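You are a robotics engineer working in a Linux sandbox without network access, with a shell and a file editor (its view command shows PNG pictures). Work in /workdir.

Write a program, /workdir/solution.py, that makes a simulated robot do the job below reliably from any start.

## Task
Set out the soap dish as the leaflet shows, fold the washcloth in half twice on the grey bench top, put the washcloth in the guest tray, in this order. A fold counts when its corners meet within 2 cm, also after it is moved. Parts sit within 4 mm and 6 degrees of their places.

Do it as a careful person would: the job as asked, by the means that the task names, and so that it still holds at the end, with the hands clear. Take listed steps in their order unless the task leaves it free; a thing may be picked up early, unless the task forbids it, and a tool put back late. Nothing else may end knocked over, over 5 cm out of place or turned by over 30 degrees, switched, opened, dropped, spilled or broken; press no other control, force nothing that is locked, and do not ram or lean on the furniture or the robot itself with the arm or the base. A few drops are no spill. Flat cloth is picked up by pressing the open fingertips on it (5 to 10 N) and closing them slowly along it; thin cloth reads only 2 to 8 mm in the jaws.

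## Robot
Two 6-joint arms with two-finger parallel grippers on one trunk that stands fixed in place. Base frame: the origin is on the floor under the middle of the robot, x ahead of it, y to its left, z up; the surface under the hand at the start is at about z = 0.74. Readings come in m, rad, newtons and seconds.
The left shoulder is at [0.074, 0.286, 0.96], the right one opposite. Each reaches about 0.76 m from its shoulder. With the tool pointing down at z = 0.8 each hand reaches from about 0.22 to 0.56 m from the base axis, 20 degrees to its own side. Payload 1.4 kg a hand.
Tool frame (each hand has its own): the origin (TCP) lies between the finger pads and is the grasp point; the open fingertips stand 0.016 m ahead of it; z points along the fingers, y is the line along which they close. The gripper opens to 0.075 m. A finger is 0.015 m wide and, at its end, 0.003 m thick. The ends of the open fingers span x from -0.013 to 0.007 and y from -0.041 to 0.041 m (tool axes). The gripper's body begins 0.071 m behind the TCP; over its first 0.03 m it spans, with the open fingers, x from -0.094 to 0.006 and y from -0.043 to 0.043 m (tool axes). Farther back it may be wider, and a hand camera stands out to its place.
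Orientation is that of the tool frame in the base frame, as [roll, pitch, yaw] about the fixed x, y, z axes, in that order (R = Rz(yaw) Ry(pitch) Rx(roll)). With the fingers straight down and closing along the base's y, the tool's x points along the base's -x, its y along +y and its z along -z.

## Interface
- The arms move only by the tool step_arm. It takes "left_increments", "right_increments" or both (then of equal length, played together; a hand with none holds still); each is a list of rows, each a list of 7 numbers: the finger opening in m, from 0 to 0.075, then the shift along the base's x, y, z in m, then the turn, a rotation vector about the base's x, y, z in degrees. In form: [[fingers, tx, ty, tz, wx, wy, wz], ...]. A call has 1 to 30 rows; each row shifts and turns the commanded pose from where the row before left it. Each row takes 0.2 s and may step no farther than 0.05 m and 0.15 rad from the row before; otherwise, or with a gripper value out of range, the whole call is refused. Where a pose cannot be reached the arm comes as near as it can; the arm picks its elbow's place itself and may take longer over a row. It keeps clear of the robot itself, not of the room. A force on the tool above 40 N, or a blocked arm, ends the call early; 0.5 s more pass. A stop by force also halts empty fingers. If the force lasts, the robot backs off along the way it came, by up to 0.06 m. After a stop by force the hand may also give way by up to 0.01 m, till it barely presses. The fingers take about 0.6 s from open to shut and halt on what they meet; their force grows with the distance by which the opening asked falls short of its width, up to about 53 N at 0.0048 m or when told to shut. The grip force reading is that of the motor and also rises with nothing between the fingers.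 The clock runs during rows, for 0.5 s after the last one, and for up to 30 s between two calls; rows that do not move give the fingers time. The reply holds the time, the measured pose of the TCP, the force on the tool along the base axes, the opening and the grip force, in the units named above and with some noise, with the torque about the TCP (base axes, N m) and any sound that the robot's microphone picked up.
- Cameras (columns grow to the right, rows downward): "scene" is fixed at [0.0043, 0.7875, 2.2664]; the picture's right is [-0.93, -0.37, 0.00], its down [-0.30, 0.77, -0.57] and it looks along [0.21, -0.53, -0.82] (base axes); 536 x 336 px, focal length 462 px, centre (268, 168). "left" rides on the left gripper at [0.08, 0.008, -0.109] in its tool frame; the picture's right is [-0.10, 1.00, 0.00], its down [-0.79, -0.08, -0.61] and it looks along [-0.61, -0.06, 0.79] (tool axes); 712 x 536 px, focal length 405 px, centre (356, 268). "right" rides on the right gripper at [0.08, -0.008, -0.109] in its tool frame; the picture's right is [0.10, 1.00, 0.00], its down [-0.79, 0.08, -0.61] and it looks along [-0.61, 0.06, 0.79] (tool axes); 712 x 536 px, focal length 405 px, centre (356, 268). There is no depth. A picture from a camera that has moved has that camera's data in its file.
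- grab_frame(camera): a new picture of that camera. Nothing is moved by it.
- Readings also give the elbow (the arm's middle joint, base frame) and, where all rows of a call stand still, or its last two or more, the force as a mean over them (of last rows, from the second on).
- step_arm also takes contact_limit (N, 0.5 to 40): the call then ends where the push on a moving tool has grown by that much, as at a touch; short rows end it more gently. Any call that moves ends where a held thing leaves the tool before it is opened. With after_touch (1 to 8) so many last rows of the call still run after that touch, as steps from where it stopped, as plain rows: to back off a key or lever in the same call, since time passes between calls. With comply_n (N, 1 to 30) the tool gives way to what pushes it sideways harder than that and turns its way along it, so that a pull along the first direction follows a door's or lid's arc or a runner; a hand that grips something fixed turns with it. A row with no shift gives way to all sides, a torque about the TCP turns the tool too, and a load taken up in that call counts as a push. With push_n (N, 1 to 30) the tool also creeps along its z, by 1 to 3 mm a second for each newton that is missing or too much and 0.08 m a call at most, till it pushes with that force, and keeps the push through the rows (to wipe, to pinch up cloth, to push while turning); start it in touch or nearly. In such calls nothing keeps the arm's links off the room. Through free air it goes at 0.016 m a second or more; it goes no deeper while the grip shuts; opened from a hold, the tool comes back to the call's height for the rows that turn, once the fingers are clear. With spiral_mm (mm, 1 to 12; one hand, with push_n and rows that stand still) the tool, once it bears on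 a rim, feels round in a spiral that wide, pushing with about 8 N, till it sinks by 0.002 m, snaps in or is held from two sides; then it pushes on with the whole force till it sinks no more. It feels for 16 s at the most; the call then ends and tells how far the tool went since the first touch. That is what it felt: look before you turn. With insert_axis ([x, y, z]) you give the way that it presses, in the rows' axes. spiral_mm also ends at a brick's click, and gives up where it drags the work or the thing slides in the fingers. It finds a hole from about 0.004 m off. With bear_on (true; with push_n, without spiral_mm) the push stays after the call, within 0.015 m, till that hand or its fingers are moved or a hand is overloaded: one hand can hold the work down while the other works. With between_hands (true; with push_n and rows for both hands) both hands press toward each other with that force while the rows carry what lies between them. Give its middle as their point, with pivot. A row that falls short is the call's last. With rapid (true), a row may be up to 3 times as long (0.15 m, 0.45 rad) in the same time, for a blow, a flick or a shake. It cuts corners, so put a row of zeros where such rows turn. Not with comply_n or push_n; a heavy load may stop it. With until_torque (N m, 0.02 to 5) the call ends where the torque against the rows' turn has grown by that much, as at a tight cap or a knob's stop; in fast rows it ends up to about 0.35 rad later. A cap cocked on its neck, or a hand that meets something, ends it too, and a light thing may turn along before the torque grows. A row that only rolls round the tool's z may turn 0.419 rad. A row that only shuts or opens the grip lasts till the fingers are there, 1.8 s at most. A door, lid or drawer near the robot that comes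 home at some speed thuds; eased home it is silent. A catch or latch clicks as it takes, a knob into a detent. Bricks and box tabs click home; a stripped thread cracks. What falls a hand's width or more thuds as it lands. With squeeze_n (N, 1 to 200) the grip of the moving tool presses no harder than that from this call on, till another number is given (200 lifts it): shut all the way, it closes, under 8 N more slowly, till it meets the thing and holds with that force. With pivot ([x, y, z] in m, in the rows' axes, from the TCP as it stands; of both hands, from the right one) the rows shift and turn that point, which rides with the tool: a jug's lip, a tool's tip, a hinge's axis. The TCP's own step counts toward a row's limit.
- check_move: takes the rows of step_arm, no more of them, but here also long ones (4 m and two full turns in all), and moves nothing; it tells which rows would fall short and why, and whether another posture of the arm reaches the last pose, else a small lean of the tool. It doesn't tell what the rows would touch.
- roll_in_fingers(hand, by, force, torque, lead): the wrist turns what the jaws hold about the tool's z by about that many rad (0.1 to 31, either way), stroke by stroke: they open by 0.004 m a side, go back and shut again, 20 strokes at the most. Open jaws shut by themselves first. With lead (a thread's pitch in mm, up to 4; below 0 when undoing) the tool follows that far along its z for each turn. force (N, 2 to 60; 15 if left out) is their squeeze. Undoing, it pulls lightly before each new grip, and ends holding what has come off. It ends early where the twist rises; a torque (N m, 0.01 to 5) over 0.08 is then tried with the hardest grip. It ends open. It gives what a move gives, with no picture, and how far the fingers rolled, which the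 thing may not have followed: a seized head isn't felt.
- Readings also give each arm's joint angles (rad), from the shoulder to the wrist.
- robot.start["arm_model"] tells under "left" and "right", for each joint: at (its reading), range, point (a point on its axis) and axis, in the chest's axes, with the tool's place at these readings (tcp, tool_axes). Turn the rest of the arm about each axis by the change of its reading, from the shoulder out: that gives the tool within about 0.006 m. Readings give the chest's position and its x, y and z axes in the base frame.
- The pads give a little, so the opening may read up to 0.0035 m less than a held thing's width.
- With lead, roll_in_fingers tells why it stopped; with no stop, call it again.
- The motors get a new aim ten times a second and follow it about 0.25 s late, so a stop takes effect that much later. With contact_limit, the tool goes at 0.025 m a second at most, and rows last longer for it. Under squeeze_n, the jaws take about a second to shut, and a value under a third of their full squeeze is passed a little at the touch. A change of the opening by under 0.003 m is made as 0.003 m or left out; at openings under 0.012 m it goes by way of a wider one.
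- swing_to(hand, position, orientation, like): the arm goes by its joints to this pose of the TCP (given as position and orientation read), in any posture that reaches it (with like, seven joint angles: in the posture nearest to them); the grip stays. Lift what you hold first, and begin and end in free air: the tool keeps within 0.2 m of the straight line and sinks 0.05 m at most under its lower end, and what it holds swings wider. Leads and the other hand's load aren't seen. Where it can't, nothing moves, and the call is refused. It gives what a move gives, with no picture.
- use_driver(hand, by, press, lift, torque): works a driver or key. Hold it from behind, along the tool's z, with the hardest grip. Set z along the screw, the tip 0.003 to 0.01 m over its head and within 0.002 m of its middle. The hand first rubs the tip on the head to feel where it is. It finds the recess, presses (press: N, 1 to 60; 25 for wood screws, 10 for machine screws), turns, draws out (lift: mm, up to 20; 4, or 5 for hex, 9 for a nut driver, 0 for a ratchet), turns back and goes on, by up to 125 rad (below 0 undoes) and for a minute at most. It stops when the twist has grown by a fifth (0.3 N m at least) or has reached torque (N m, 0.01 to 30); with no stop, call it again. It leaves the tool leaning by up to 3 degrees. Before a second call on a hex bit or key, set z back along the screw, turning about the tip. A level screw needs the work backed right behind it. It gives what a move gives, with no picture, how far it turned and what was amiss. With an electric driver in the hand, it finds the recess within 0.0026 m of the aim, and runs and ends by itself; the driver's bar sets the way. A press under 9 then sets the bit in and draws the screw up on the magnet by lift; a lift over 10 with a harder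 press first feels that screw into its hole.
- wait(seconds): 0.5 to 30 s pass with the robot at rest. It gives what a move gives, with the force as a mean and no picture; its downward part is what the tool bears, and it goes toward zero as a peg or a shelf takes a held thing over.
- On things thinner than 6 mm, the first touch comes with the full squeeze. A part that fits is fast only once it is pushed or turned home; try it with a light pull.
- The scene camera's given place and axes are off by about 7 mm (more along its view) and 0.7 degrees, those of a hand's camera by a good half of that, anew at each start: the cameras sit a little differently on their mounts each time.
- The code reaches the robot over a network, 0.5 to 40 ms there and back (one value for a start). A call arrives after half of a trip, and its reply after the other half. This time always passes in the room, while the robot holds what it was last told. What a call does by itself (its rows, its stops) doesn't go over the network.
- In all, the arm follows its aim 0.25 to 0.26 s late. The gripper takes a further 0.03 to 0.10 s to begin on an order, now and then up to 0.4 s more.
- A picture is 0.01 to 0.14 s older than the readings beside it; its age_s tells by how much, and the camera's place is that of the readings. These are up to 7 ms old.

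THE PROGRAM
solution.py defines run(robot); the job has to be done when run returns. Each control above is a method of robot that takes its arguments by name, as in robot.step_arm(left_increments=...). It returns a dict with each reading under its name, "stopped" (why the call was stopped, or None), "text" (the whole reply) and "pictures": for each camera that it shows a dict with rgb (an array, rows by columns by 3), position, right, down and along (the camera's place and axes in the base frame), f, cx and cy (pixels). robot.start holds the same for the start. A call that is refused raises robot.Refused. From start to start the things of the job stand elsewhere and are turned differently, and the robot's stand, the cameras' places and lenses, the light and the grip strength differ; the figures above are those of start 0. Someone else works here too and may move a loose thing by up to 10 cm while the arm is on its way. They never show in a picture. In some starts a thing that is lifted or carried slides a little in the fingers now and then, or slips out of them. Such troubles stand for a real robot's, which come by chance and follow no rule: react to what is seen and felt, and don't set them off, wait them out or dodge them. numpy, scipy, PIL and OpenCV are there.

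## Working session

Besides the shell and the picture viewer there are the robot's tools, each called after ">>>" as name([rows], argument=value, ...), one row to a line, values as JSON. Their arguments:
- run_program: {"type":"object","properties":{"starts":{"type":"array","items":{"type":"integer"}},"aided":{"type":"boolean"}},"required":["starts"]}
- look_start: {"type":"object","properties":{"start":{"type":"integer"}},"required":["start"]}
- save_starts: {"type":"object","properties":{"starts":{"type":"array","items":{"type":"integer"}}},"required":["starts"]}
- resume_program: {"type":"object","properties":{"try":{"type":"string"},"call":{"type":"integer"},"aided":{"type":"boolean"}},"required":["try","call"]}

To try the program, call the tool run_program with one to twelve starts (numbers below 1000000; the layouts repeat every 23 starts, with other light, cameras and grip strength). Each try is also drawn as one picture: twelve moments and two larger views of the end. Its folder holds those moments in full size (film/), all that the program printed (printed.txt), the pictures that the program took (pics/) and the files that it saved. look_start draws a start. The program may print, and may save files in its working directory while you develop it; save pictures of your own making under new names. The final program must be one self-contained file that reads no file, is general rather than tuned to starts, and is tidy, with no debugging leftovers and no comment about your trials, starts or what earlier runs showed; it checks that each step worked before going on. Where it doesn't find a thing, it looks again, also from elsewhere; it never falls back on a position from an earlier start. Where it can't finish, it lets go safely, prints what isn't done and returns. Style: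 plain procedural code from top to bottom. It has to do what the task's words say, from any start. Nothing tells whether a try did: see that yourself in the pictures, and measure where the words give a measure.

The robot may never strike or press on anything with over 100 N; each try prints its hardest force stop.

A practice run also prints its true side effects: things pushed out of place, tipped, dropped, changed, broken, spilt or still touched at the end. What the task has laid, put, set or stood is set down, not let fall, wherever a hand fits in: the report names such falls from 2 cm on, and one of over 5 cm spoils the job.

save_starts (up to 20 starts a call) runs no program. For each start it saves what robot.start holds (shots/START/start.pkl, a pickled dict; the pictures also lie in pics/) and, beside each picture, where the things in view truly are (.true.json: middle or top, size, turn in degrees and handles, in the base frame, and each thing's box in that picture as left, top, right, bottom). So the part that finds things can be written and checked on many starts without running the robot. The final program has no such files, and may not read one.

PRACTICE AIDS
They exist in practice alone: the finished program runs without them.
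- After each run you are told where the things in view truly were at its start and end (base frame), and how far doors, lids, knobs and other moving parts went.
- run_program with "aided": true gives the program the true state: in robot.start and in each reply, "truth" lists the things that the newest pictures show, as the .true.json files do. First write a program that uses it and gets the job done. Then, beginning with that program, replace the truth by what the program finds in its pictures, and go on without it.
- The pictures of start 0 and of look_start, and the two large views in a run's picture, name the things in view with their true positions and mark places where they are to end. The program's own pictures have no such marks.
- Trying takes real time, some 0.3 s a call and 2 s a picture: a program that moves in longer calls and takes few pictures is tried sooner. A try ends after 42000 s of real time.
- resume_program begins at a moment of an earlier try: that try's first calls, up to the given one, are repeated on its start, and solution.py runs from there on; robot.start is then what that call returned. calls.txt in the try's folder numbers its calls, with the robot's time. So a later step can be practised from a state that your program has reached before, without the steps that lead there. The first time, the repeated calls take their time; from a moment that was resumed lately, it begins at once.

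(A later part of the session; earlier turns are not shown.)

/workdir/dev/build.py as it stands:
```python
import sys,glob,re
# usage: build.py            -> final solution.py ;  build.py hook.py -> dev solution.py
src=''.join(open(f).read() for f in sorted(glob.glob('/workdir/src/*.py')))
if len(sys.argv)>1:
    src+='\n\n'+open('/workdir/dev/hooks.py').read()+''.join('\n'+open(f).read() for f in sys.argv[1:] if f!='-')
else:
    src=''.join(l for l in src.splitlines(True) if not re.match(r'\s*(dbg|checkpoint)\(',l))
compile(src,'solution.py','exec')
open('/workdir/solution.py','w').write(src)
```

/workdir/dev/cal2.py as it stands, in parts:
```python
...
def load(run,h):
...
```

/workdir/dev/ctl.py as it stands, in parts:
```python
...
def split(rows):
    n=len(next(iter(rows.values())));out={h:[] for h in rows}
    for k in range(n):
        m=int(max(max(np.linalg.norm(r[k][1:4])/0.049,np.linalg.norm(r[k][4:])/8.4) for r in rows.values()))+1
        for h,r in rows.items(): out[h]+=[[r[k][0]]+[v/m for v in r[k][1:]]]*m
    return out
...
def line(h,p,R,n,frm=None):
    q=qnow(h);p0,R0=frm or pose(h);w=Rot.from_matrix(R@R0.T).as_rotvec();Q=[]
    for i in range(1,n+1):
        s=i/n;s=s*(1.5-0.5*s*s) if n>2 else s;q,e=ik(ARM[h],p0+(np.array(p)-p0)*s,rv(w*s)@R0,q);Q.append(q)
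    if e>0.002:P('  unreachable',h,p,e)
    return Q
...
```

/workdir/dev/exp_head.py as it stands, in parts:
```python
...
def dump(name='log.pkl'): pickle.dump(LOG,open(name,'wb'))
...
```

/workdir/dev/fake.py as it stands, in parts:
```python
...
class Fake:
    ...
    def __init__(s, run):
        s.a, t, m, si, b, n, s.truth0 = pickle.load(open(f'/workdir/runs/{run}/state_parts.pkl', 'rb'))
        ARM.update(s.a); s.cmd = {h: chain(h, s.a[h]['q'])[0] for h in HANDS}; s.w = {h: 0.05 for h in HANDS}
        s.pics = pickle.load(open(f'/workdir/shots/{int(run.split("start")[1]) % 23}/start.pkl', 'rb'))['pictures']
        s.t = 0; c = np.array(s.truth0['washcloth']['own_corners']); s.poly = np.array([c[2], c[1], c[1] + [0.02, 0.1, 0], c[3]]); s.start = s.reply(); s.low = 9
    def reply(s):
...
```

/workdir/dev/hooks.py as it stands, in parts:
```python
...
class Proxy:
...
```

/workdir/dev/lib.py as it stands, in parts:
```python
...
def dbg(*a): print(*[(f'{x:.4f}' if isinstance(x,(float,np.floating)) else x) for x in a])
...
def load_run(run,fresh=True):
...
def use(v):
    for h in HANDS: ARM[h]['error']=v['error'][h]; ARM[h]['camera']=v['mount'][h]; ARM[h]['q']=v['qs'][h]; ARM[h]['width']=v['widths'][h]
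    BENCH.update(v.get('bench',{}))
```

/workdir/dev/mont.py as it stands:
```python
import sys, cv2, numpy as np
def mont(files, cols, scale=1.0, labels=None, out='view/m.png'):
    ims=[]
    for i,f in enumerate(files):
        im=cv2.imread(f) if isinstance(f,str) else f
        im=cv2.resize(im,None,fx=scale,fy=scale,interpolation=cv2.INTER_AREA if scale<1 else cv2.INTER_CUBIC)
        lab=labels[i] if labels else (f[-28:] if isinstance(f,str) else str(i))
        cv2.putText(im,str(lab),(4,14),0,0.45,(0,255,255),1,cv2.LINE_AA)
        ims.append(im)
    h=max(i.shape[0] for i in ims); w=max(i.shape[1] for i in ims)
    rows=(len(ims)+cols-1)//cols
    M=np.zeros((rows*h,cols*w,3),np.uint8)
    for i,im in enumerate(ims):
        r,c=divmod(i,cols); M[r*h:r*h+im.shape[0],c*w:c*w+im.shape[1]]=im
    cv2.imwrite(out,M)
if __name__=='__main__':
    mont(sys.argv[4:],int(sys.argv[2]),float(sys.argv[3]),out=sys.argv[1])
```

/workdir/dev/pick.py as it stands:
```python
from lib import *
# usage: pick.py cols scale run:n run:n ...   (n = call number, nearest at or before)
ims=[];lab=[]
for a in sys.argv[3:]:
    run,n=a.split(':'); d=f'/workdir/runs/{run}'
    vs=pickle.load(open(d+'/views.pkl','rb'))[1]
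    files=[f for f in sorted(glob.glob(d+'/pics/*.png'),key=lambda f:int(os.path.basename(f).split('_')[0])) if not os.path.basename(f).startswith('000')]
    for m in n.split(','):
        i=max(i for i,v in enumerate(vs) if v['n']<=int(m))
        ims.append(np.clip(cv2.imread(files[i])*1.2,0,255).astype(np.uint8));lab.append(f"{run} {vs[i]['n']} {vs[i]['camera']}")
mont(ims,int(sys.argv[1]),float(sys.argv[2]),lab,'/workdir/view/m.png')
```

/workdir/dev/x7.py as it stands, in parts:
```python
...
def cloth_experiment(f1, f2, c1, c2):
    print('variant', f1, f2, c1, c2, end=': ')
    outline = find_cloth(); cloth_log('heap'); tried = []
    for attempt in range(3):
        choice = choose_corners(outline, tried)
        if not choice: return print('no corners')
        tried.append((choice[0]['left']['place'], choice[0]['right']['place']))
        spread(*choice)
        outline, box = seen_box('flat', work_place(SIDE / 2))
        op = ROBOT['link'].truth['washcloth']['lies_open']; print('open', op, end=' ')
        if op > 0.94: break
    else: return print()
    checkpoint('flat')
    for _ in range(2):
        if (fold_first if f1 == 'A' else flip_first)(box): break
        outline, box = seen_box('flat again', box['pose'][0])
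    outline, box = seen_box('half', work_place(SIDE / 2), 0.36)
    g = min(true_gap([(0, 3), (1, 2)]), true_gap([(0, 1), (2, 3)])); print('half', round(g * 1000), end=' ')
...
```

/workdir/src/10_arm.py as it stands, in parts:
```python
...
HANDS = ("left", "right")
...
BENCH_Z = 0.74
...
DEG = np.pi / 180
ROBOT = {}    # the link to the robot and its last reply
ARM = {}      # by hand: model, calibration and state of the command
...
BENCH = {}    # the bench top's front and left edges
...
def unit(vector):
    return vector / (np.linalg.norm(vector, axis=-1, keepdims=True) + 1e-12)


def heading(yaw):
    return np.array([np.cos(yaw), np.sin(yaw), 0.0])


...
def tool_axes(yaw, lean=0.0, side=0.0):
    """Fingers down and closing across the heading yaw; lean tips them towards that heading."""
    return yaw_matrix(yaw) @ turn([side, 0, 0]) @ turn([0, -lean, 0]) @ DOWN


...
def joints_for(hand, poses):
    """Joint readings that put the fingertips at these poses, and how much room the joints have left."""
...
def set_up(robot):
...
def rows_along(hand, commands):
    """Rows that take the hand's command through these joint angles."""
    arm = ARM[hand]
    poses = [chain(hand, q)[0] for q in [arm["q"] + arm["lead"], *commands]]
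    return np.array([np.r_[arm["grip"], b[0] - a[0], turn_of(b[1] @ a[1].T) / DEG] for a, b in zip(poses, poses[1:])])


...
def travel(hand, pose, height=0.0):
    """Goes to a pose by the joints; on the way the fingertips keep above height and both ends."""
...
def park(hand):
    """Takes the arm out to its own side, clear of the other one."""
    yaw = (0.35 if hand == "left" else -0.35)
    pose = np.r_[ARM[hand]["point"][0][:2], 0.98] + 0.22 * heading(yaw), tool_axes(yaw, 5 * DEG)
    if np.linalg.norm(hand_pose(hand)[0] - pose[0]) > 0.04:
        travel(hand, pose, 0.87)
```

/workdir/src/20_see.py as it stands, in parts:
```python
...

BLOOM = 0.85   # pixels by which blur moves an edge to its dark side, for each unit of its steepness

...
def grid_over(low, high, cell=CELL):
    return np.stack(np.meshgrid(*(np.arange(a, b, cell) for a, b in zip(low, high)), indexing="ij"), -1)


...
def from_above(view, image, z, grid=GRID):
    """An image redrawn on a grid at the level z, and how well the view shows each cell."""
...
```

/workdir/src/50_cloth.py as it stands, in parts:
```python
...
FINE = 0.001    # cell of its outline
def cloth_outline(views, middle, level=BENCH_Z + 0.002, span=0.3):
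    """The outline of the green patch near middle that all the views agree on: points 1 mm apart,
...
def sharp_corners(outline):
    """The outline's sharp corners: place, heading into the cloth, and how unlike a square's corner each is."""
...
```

View /workdir/view/m.png

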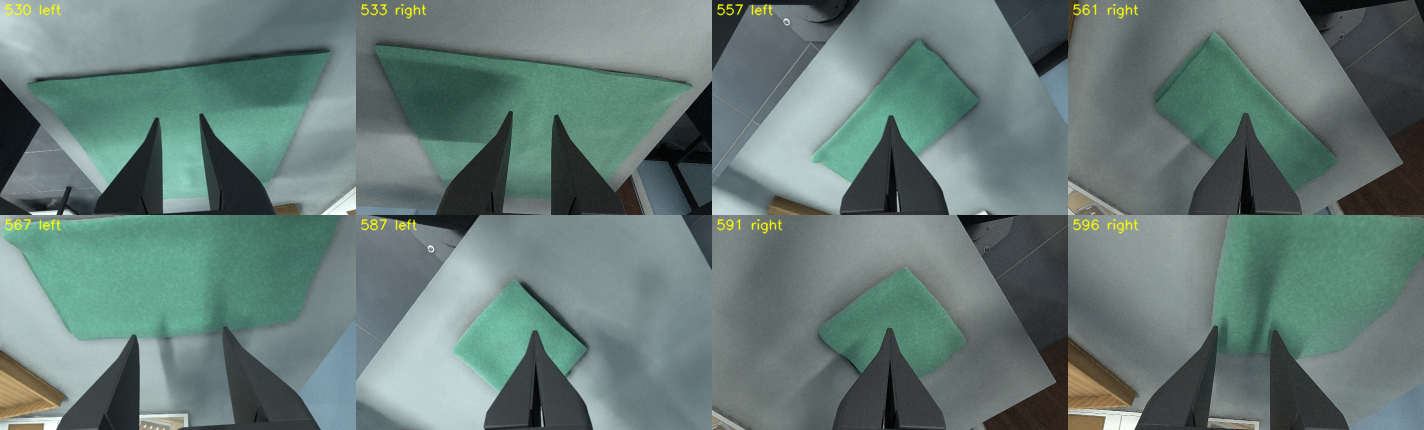

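```bash
cd /workdir && for s in 6 14; do awk '/CHECKPOINT parts/{p=1} p' runs/016_start$s/dbg.txt | sed -E 's/np.float64//g; s/array//g; s/([0-9]\.[0-9]{3})[0-9]+/\1/g; s/ +/ /g' | grep -E "corner (l|r)|closed|stretched|hanging|draped|STOP" | cut -c1-200 | tail -16; done; python3 - <<'E'
import pickle
for s,a,b in ((6,480,556),(14,290,352)):
    print([(v['n'],v['camera']) for v in pickle.load(open(f'/workdir/runs/016_start{s}/views.pkl','rb'))[1] if a<=v['n']<=b])
E
```

```text
[468] STOP stopped in row 4 (left hand): the held thing left the tool; the commanded pose is now the measured one ["left joints allow a turn about the tool's z of: [0.175, -4.014]"]
[483] corner left {'place': ([0.471, 0.17 , 0.74 ]), 'inwards': (-2.093), 'cost': (0.015)} [{'place': ([0.471, 0.169, 0.74 ]), 'inwards': (-2.067), 'cost': (0.012)}]
[489] closed [(([ 1.584, -0.366, 3.182]), 0.005)]
[494] corner right {'place': ([0.323, 0.007, 0.74 ]), 'inwards': (0.269), 'cost': (0.435)} [{'place': ([0.324, 0.008, 0.74 ]), 'inwards': (0.200), 'cost': (0.699)}]
[502] closed [(([-0.360, 1.478, 3.624]), 0.006)]
[505] stretched [ 0.000 0.208 -0.009]
[507] CLOTH hanging [[584, 150, 24], [653, -87, 58], [583, -51, 270], [584, 171, 275]] d03 252 d12 226 d01 249 d23 222 d02 318 d13 344 open 0.150 top 0.296 w [0.001, 0.004] t 907.600
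[507] hanging 
[509] CLOTH draped [[594, 163, 3], [575, -106, 3], [323, -55, 13], [323, 172, 9]] d03 271 d12 257 d01 270 d23 227 d02 348 d13 375 open 0.870 top 0.029 w [0.001, 0.004] t 913.900
[509] draped [([ 7.786, -13.586, 3.728]), ([ 6.623, 17.024, 3.121])] 
[524] corner left {'place': ([0.326, 0.176 , 0.74 ]), 'inwards': (-0.847), 'cost': (0.037)} [{'place': ([0.327, 0.172, 0.74 ]), 'inwards': (-0.829), 'cost': (0.079)}]
[532] closed [(([-3.872, 1.157, 3.927]), 0.004)]
[533] STOP stopped in row 4 (left hand): the held thing left the tool; the commanded pose is now the measured one ["left joints allow a turn about the tool's z of: [1.745, -2.618]"]
[536] corner left {'place': ([0.326, 0.176 , 0.74 ]), 'inwards': (-0.847), 'cost': (0.037)} [{'place': ([0.321, 0.173, 0.74 ]), 'inwards': (-0.770), 'cost': (0.043)}]
[544] closed [(([-2.183, -0.696, 4.062]), 0.003)]
[545] STOP stopped in row 4 (left hand): the held thing left the tool; the commanded pose is now the measured one ["left joints allow a turn about the tool's z of: [1.745, -2.443]"]
[302] corner left {'place': ([0.463 , 0.135, 0.74 ]), 'inwards': (-2.292), 'cost': (0.026)} [{'place': ([0.464, 0.131, 0.74 ]), 'inwards': (-2.319), 'cost': (0.015)}]
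[311] closed [(([0.527 , 1.556, 1.083]), 0.004)]
[312] STOP stopped in row 5 (left hand): the held thing left the tool; the commanded pose is now the measured one ["left joints allow a turn about the tool's z of: [0.0, -4.014]"]
[315] corner left {'place': ([0.463 , 0.135, 0.74 ]), 'inwards': (-2.292), 'cost': (0.026)} [{'place': ([0.464, 0.141, 0.74 ]), 'inwards': (-2.261), 'cost': (0.008)}]
[323] closed [(([-3.828, -0.271, 1.415]), 0.004)]
[328] corner right {'place': ([0.321, 0.013, 0.74 ]), 'inwards': (0.358), 'cost': (0.479)} [{'place': ([0.319, 0.002, 0.74 ]), 'inwards': (0.809), 'cost': (0.695)}]
[333] closed [(([ 1.444, -3.525, 5.99 ]), 0.006)]
[336] stretched [-0.000 0.231 -0.000]
[338] CLOTH hanging [[583, 109, 27], [634, -145, 70], [600, -78, 264], [583, 157, 273]] d03 251 d12 208 d01 263 d23 236 d02 302 d13 367 open 0.140 top 0.299 w [0.001, 0.004] t 552.200
[338] hanging 
[340] CLOTH draped [[573, 159, 3], [563, -118, 3], [342, -87, 2], [312, 160, 12]] d03 261 d12 223 d01 277 d23 249 d02 337 d13 375 open 0.900 top 0.019 w [0.001, 0.004] t 558.500
[340] draped [([-0.862, -4.201, 1.798]), ([2.116, 4.072 , 2.184])] 
[366] closed [(([3.182, 0.023, 2.338]), 0.004), (([4.768, 0.520, 5.965]), 0.006)]
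[(483, 'left'), (494, 'right'), (507, 'scene'), (509, 'scene'), (515, 'left'), (519, 'right'), (520, 'scene'), (524, 'left'), (536, 'left'), (550, 'left'), (554, 'right'), (555, 'scene')]
[(292, 'left'), (296, 'right'), (297, 'scene'), (302, 'left'), (315, 'left'), (328, 'right'), (338, 'scene'), (340, 'scene'), (346, 'left'), (350, 'right'), (351, 'scene')]
```

```bash
cd /workdir && python3 dev/pick.py 4 0.55 016_start6:483,494,515,519 016_start14:302,328,346,350 016_start15:567,557,561,596
```

```text
(no output)
```

View /workdir/view/m.png

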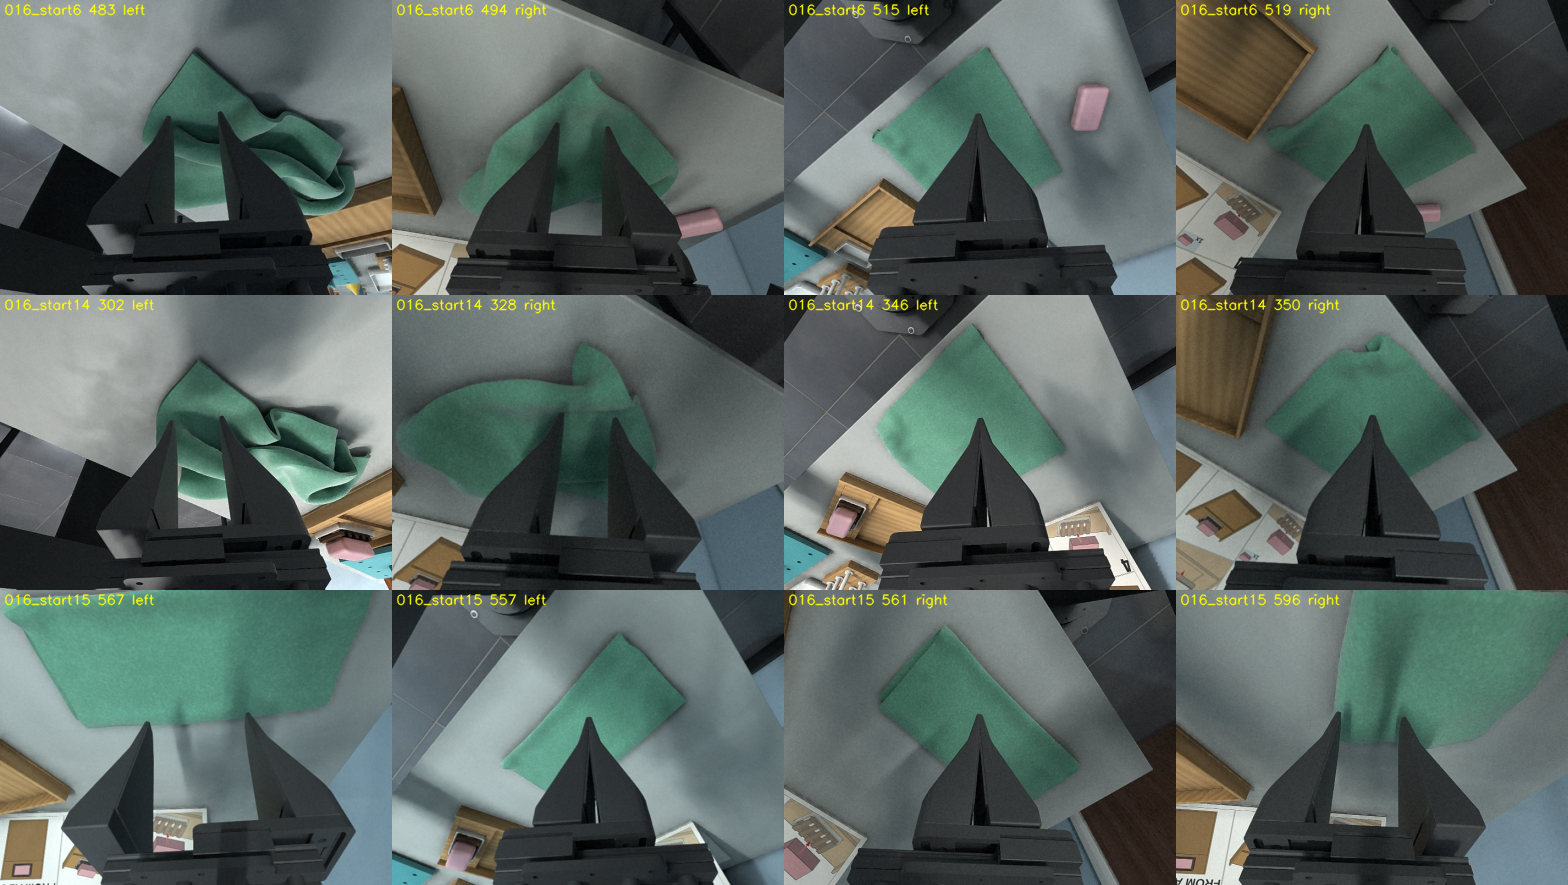

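```bash
cd /workdir && sed -i 's/^BLOOM = 0.85 /BLOOM = 0.4 /' src/20_see.py && cat > dev/c6.py <<'E'
from lib import *
import lib
lib.dbg=lambda *a:None
out=[]
for s in (0,1,2,4,6,8,13,14,15,17,20,22):
    run=f'016_start{s}'; V=load_run(run)
    n=[int(l[1:l.index(']')]) for l in open(f'/workdir/runs/{run}/dbg.txt') if 'CLOTH heap' in l][0]
    vs=[v for v in V if v['n']<n and v['camera'] in HANDS][-2:]
    sc=[v for v in V if v['n']==n][0]
    out.append((s,vs,sc,pickle.loads(pickle.dumps(dict(ARM)))))
pickle.dump(out,open('/tmp/heaps.pkl','wb'))
E
cat > dev/c7.py <<'E'
from lib import *
import lib
lib.dbg=lambda *a:None
ims=[];lab=[]
for s,vs,sc,arm in pickle.load(open('/tmp/heaps.pkl','rb')):
    ARM.update(arm); use(vs[-1]); c=np.array(sc['truth']['washcloth']['own_corners']); mid=np.r_[c[:,:2].mean(0),BENCH_Z]
    o=cloth_outline(vs,mid); cs=sharp_corners(o)
    g=grid_over(mid[:2]-0.18,mid[:2]+0.18,FINE); px=lambda p:tuple(int(x) for x in (359-(np.array(p[:2])-g[0,0])/FINE)[::-1])
    for v in vs[1:] if len(sys.argv)<2 else vs[:1]:
        im,sh=from_above(v,v['rgb'].astype(np.float32),BENCH_Z+0.002,g); im=np.ascontiguousarray(np.clip(im*1.4*(0.5+0.5*(sh>0))[...,None],0,255).astype(np.uint8)[::-1,::-1,::-1])
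        for p,su in zip(o['points'][::3],o['sure'][::3]): cv2.circle(im,px(p),0,(0,255,255) if su else (0,0,255),-1)
        for k in cs: cv2.line(im,px(k['place']),px(k['place']+0.02*heading(k['inwards'])),(255,0,255),1); cv2.putText(im,f"{k['cost']:.1f}",px(k['place']),0,0.45,(255,255,255))
        for i,p in enumerate(c): cv2.circle(im,px(p),2,(255,0,0),-1)
        ims.append(im);lab.append(f"{s} f{BENCH['front']:.3f}")
mont(ims,4,1.0,lab,'/workdir/view/m.png')
E
cd dev && python3 c6.py && python3 c7.py
```

```text
(no output)
```

View /workdir/view/m.png

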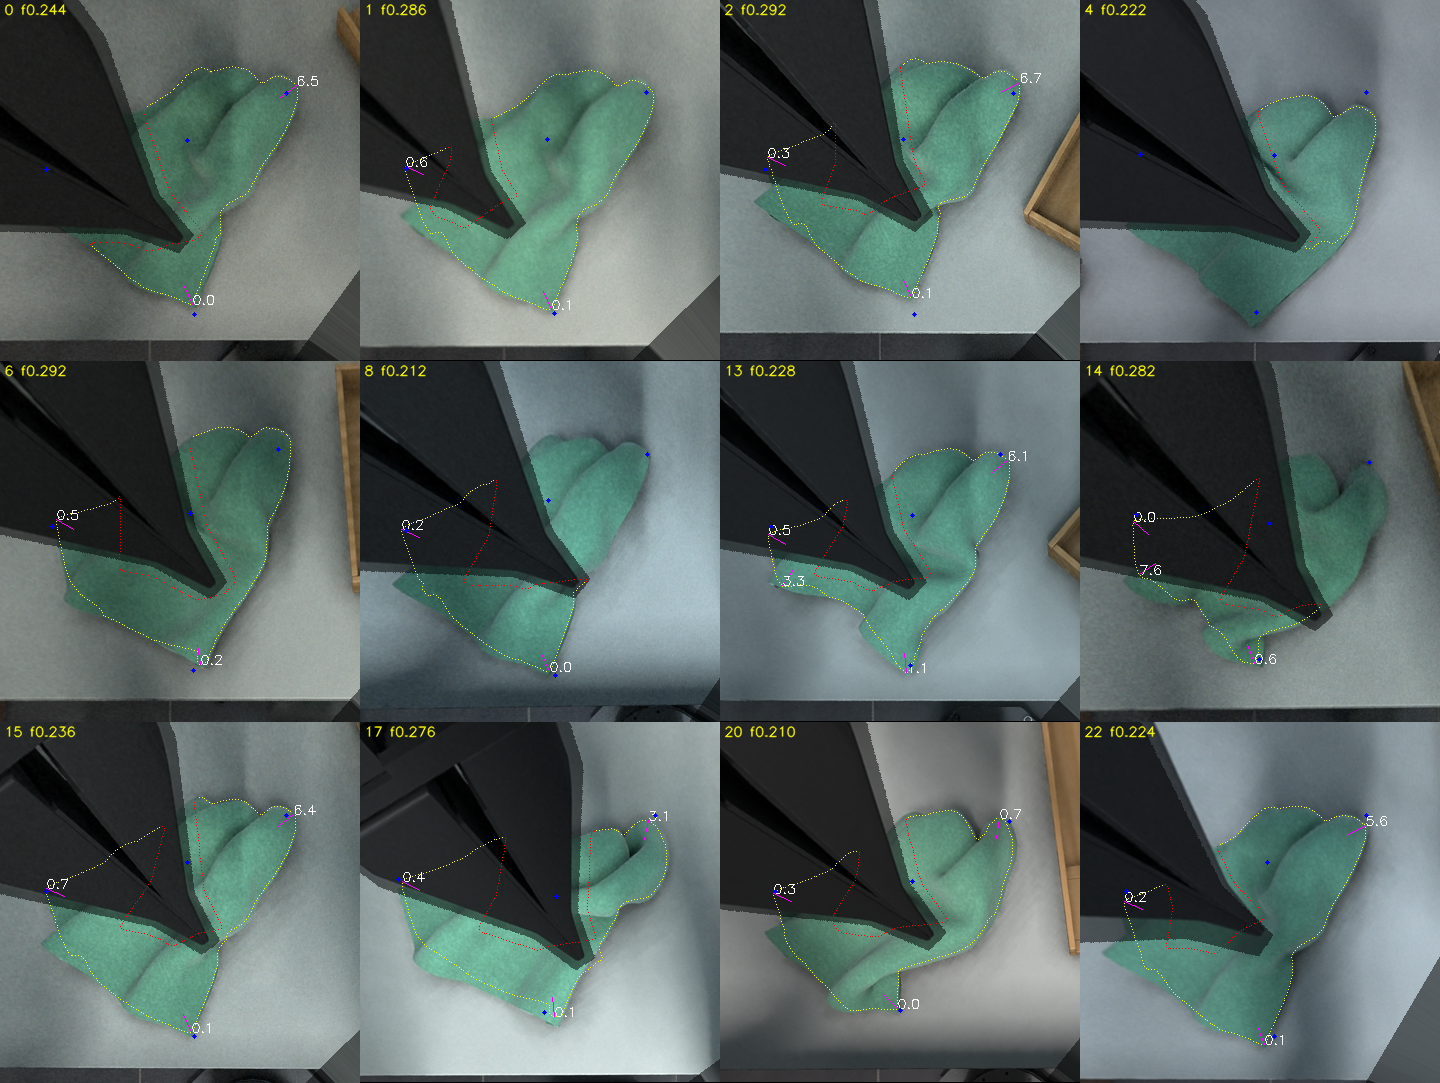

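```bash
cd /workdir && cat > dev/e8.py <<'E'
import re
def probe(hand, poses):
    q = joints_for(hand, poses)[0]
    rows = rows_along(hand, q)
    r = ROBOT['link'].check_move(**{hand + '_increments': rows.tolist()})
    return r['text']
def first_bad(t):
    m = re.search(r'rows? (\d+)', t)
    return t[:0] + (m.group(1) if m else '-')
def run(robot):
    set_up(Proxy(robot)); Z0 = 0.82
    park('left'); n = 0
    for ry in (20, -25, 45):
        right = np.array([0.29, -0.03, Z0]), tool_axes(ry * DEG, 10 * DEG)
        travel('right', right, 0.86)
        for ly in (-125, -80, -35, 0, 45):
            way = unit(np.array([0.115, 0.165, 0]))
            t = probe('left', [(right[0] + d * way, tool_axes(ly * DEG, 10 * DEG)) for d in np.arange(0.27, 0.09, -0.01)])
            dbg('diag', ry, ly, t[:400].replace('\n', ' | '))
    for ry, ly in ((45, -45), (0, 0), (90, -90), (30, 30), (45, 0), (45, 45)):
        right = np.array([0.31, -0.10, Z0]), tool_axes(ry * DEG, 10 * DEG)
        travel('right', right, 0.86)
        t = probe('left', [(right[0] + d * Y, tool_axes(ly * DEG, 10 * DEG)) for d in np.arange(0.27, 0.09, -0.01)])
        dbg('side', ry, ly, t[:400].replace('\n', ' | '))
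    park('left')
    for z in (0.76, 0.9, 1.03):
        for y in (0.1, 0.0, -0.1):
            for ry in (0, 45, 90, -45):
                t = probe('right', [(np.array([x, y, z]), tool_axes(ry * DEG, (10 if z < 1 else 30) * DEG)) for x in np.arange(0.36, 0.17, -0.01)])
                dbg('body', z, y, ry, t[:300].replace('\n', ' | '))
E
python3 dev/build.py dev/e8.py
```

```text
(no output)
```

>>> run_program(starts=[22], aided=true)

```text
start 22: the program ran to its end; ended at 38 s after 67 calls; force stops 0; side effects: none; picture: runs/017_start22/film.png
truly, at the start (base frame, m): guest tray middle [0.526, -0.193, 0.753], turned 94.0 degrees; soap dish middle [0.627, 0.335, 0.749], turned -98.0 degrees; slatted soap rest middle [0.564, 0.102, 0.751], turned 123.0 degrees; soap bar middle [0.319, 0.311, 0.753], turned -102.0 degrees; washcloth middle [0.409, 0.11, 0.758], its own corners [[0.441, 0.112, 0.743], [0.488, 0.013, 0.743], [0.267, 0.105, 0.746], [0.412, 0.253, 0.744]], 43% lying open; grey bench top top [0.585, -0.35, 0.74], turned -90.0 degrees; guest tray top [0.565, -0.19, 0.745], turned 94.0 degrees
truly, at the end (base frame, m): guest tray middle [0.526, -0.193, 0.753], turned 94.0 degrees; soap dish middle [0.627, 0.335, 0.749], turned -98.0 degrees; slatted soap rest middle [0.564, 0.102, 0.751], turned 123.0 degrees; soap bar middle [0.319, 0.311, 0.753], turned -102.0 degrees; washcloth middle [0.409, 0.11, 0.758], its own corners [[0.441, 0.112, 0.743], [0.488, 0.013, 0.743], [0.267, 0.105, 0.746], [0.412, 0.253, 0.744]], 43% lying open; grey bench top top [0.585, -0.35, 0.74], turned -90.0 degrees; guest tray top [0.565, -0.19, 0.745], turned 94.0 degrees; long peg middle [0.505, -0.417, 0.783], turned -90.0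 degrees; long peg middle [0.505, -0.465, 0.783], turned -90.0 degrees; long peg middle [0.565, -0.441, 0.783], turned -90.0 degrees; long peg block middle [0.535, -0.465, 0.75], turned -90.0 degrees; peg deck middle [0.35, -0.545, 0.762], turned -90.0 degrees
```

```bash
cd /workdir && grep -E "diag|side" runs/017_start22/dbg.txt | head -2 | cut -c1-420; python3 - <<'E'
import re,collections
B=collections.defaultdict(list)
for l in open('/workdir/runs/017_start22/dbg.txt'):
    w=l.split()
    if w[1] in('diag','side'):
        m=re.search(r'[Rr]ows? (\d+)',l); print(w[1],w[2],w[3], m and round(0.28-0.01*int(m.group(1)),2), 'other' in l, end=' ; ')
    if w[1]=='body':
        m=re.search(r'[Rr]ows? (\d+)',l); B[w[2],w[3]].append((w[4], m and round(0.37-0.01*int(m.group(1)),2), 'B' if 'body' in l[15:] else '-'))
print()
for k,v in B.items(): print(k,v)
E
```

```text
[3] diag 20 -125 left hand would fall short: row 14, 15, 16, 17, 18 (row 14: the arm would meet the other arm; short by 0.011 m and 0.0 rad; no clear posture reaches the last pose from here; it does with the tool turned by [-0.506, -0.087, 0.07] rad about the base axes)
[4] diag 20 -80 left hand would fall short: row 14, 15, 16, 17, 18 (row 14: the arm would meet the other arm; short by 0.008 m and 0.0 rad; no clear posture reaches the last pose from here; it does with the tool turned by [-0.087, 0.506, -0.087] rad about the base axes)
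diag 20 -125 0.14 True ; diag 20 -80 0.14 True ; diag 20 -35 0.13 True ; diag 20 0 0.12 True ; diag 20 45 0.12 True ; diag -25 -125 0.14 True ; diag -25 -80 0.13 True ; diag -25 -35 0.12 True ; diag -25 0 0.11 True ; diag -25 45 0.11 True ; diag 45 -125 0.14 True ; diag 45 -80 0.14 True ; diag 45 -35 0.13 True ; diag 45 0 0.13 True ; diag 45 45 0.12 True ; side 45 -45 0.17 True ; side 0 0 0.15 True ; side 90 -90 0.18 True ; side 30 30 0.15 True ; side 45 0 0.17 True ; side 45 45 0.16 True ; 
('0.7600', '0.1000') [('0', 0.18, 'B'), ('45', 0.21, 'B'), ('90', 0.22, 'B'), ('-45', 0.21, 'B')]
('0.7600', '0.0000') [('0', 0.18, 'B'), ('45', 0.21, 'B'), ('90', 0.22, 'B'), ('-45', 0.21, 'B')]
('0.7600', '-0.1000') [('0', 0.18, 'B'), ('45', 0.21, 'B'), ('90', 0.22, 'B'), ('-45', 0.21, 'B')]
('0.9000', '0.1000') [('0', None, '-'), ('45', None, '-'), ('90', None, '-'), ('-45', None, '-')]
('0.9000', '0.0000') [('0', None, '-'), ('45', None, '-'), ('90', None, '-'), ('-45', None, '-')]
('0.9000', '-0.1000') [('0', None, '-'), ('45', None, '-'), ('90', None, '-'), ('-45', None, '-')]
('1.0300', '0.1000') [('0', None, '-'), ('45', None, '-'), ('90', None, '-'), ('-45', 0.19, '-')]
('1.0300', '0.0000') [('0', None, '-'), ('45', None, '-'), ('90', None, '-'), ('-45', None, '-')]
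('1.0300', '-0.1000') [('0', None, '-'), ('45', None, '-'), ('90', None, '-'), ('-45', None, '-')]
```

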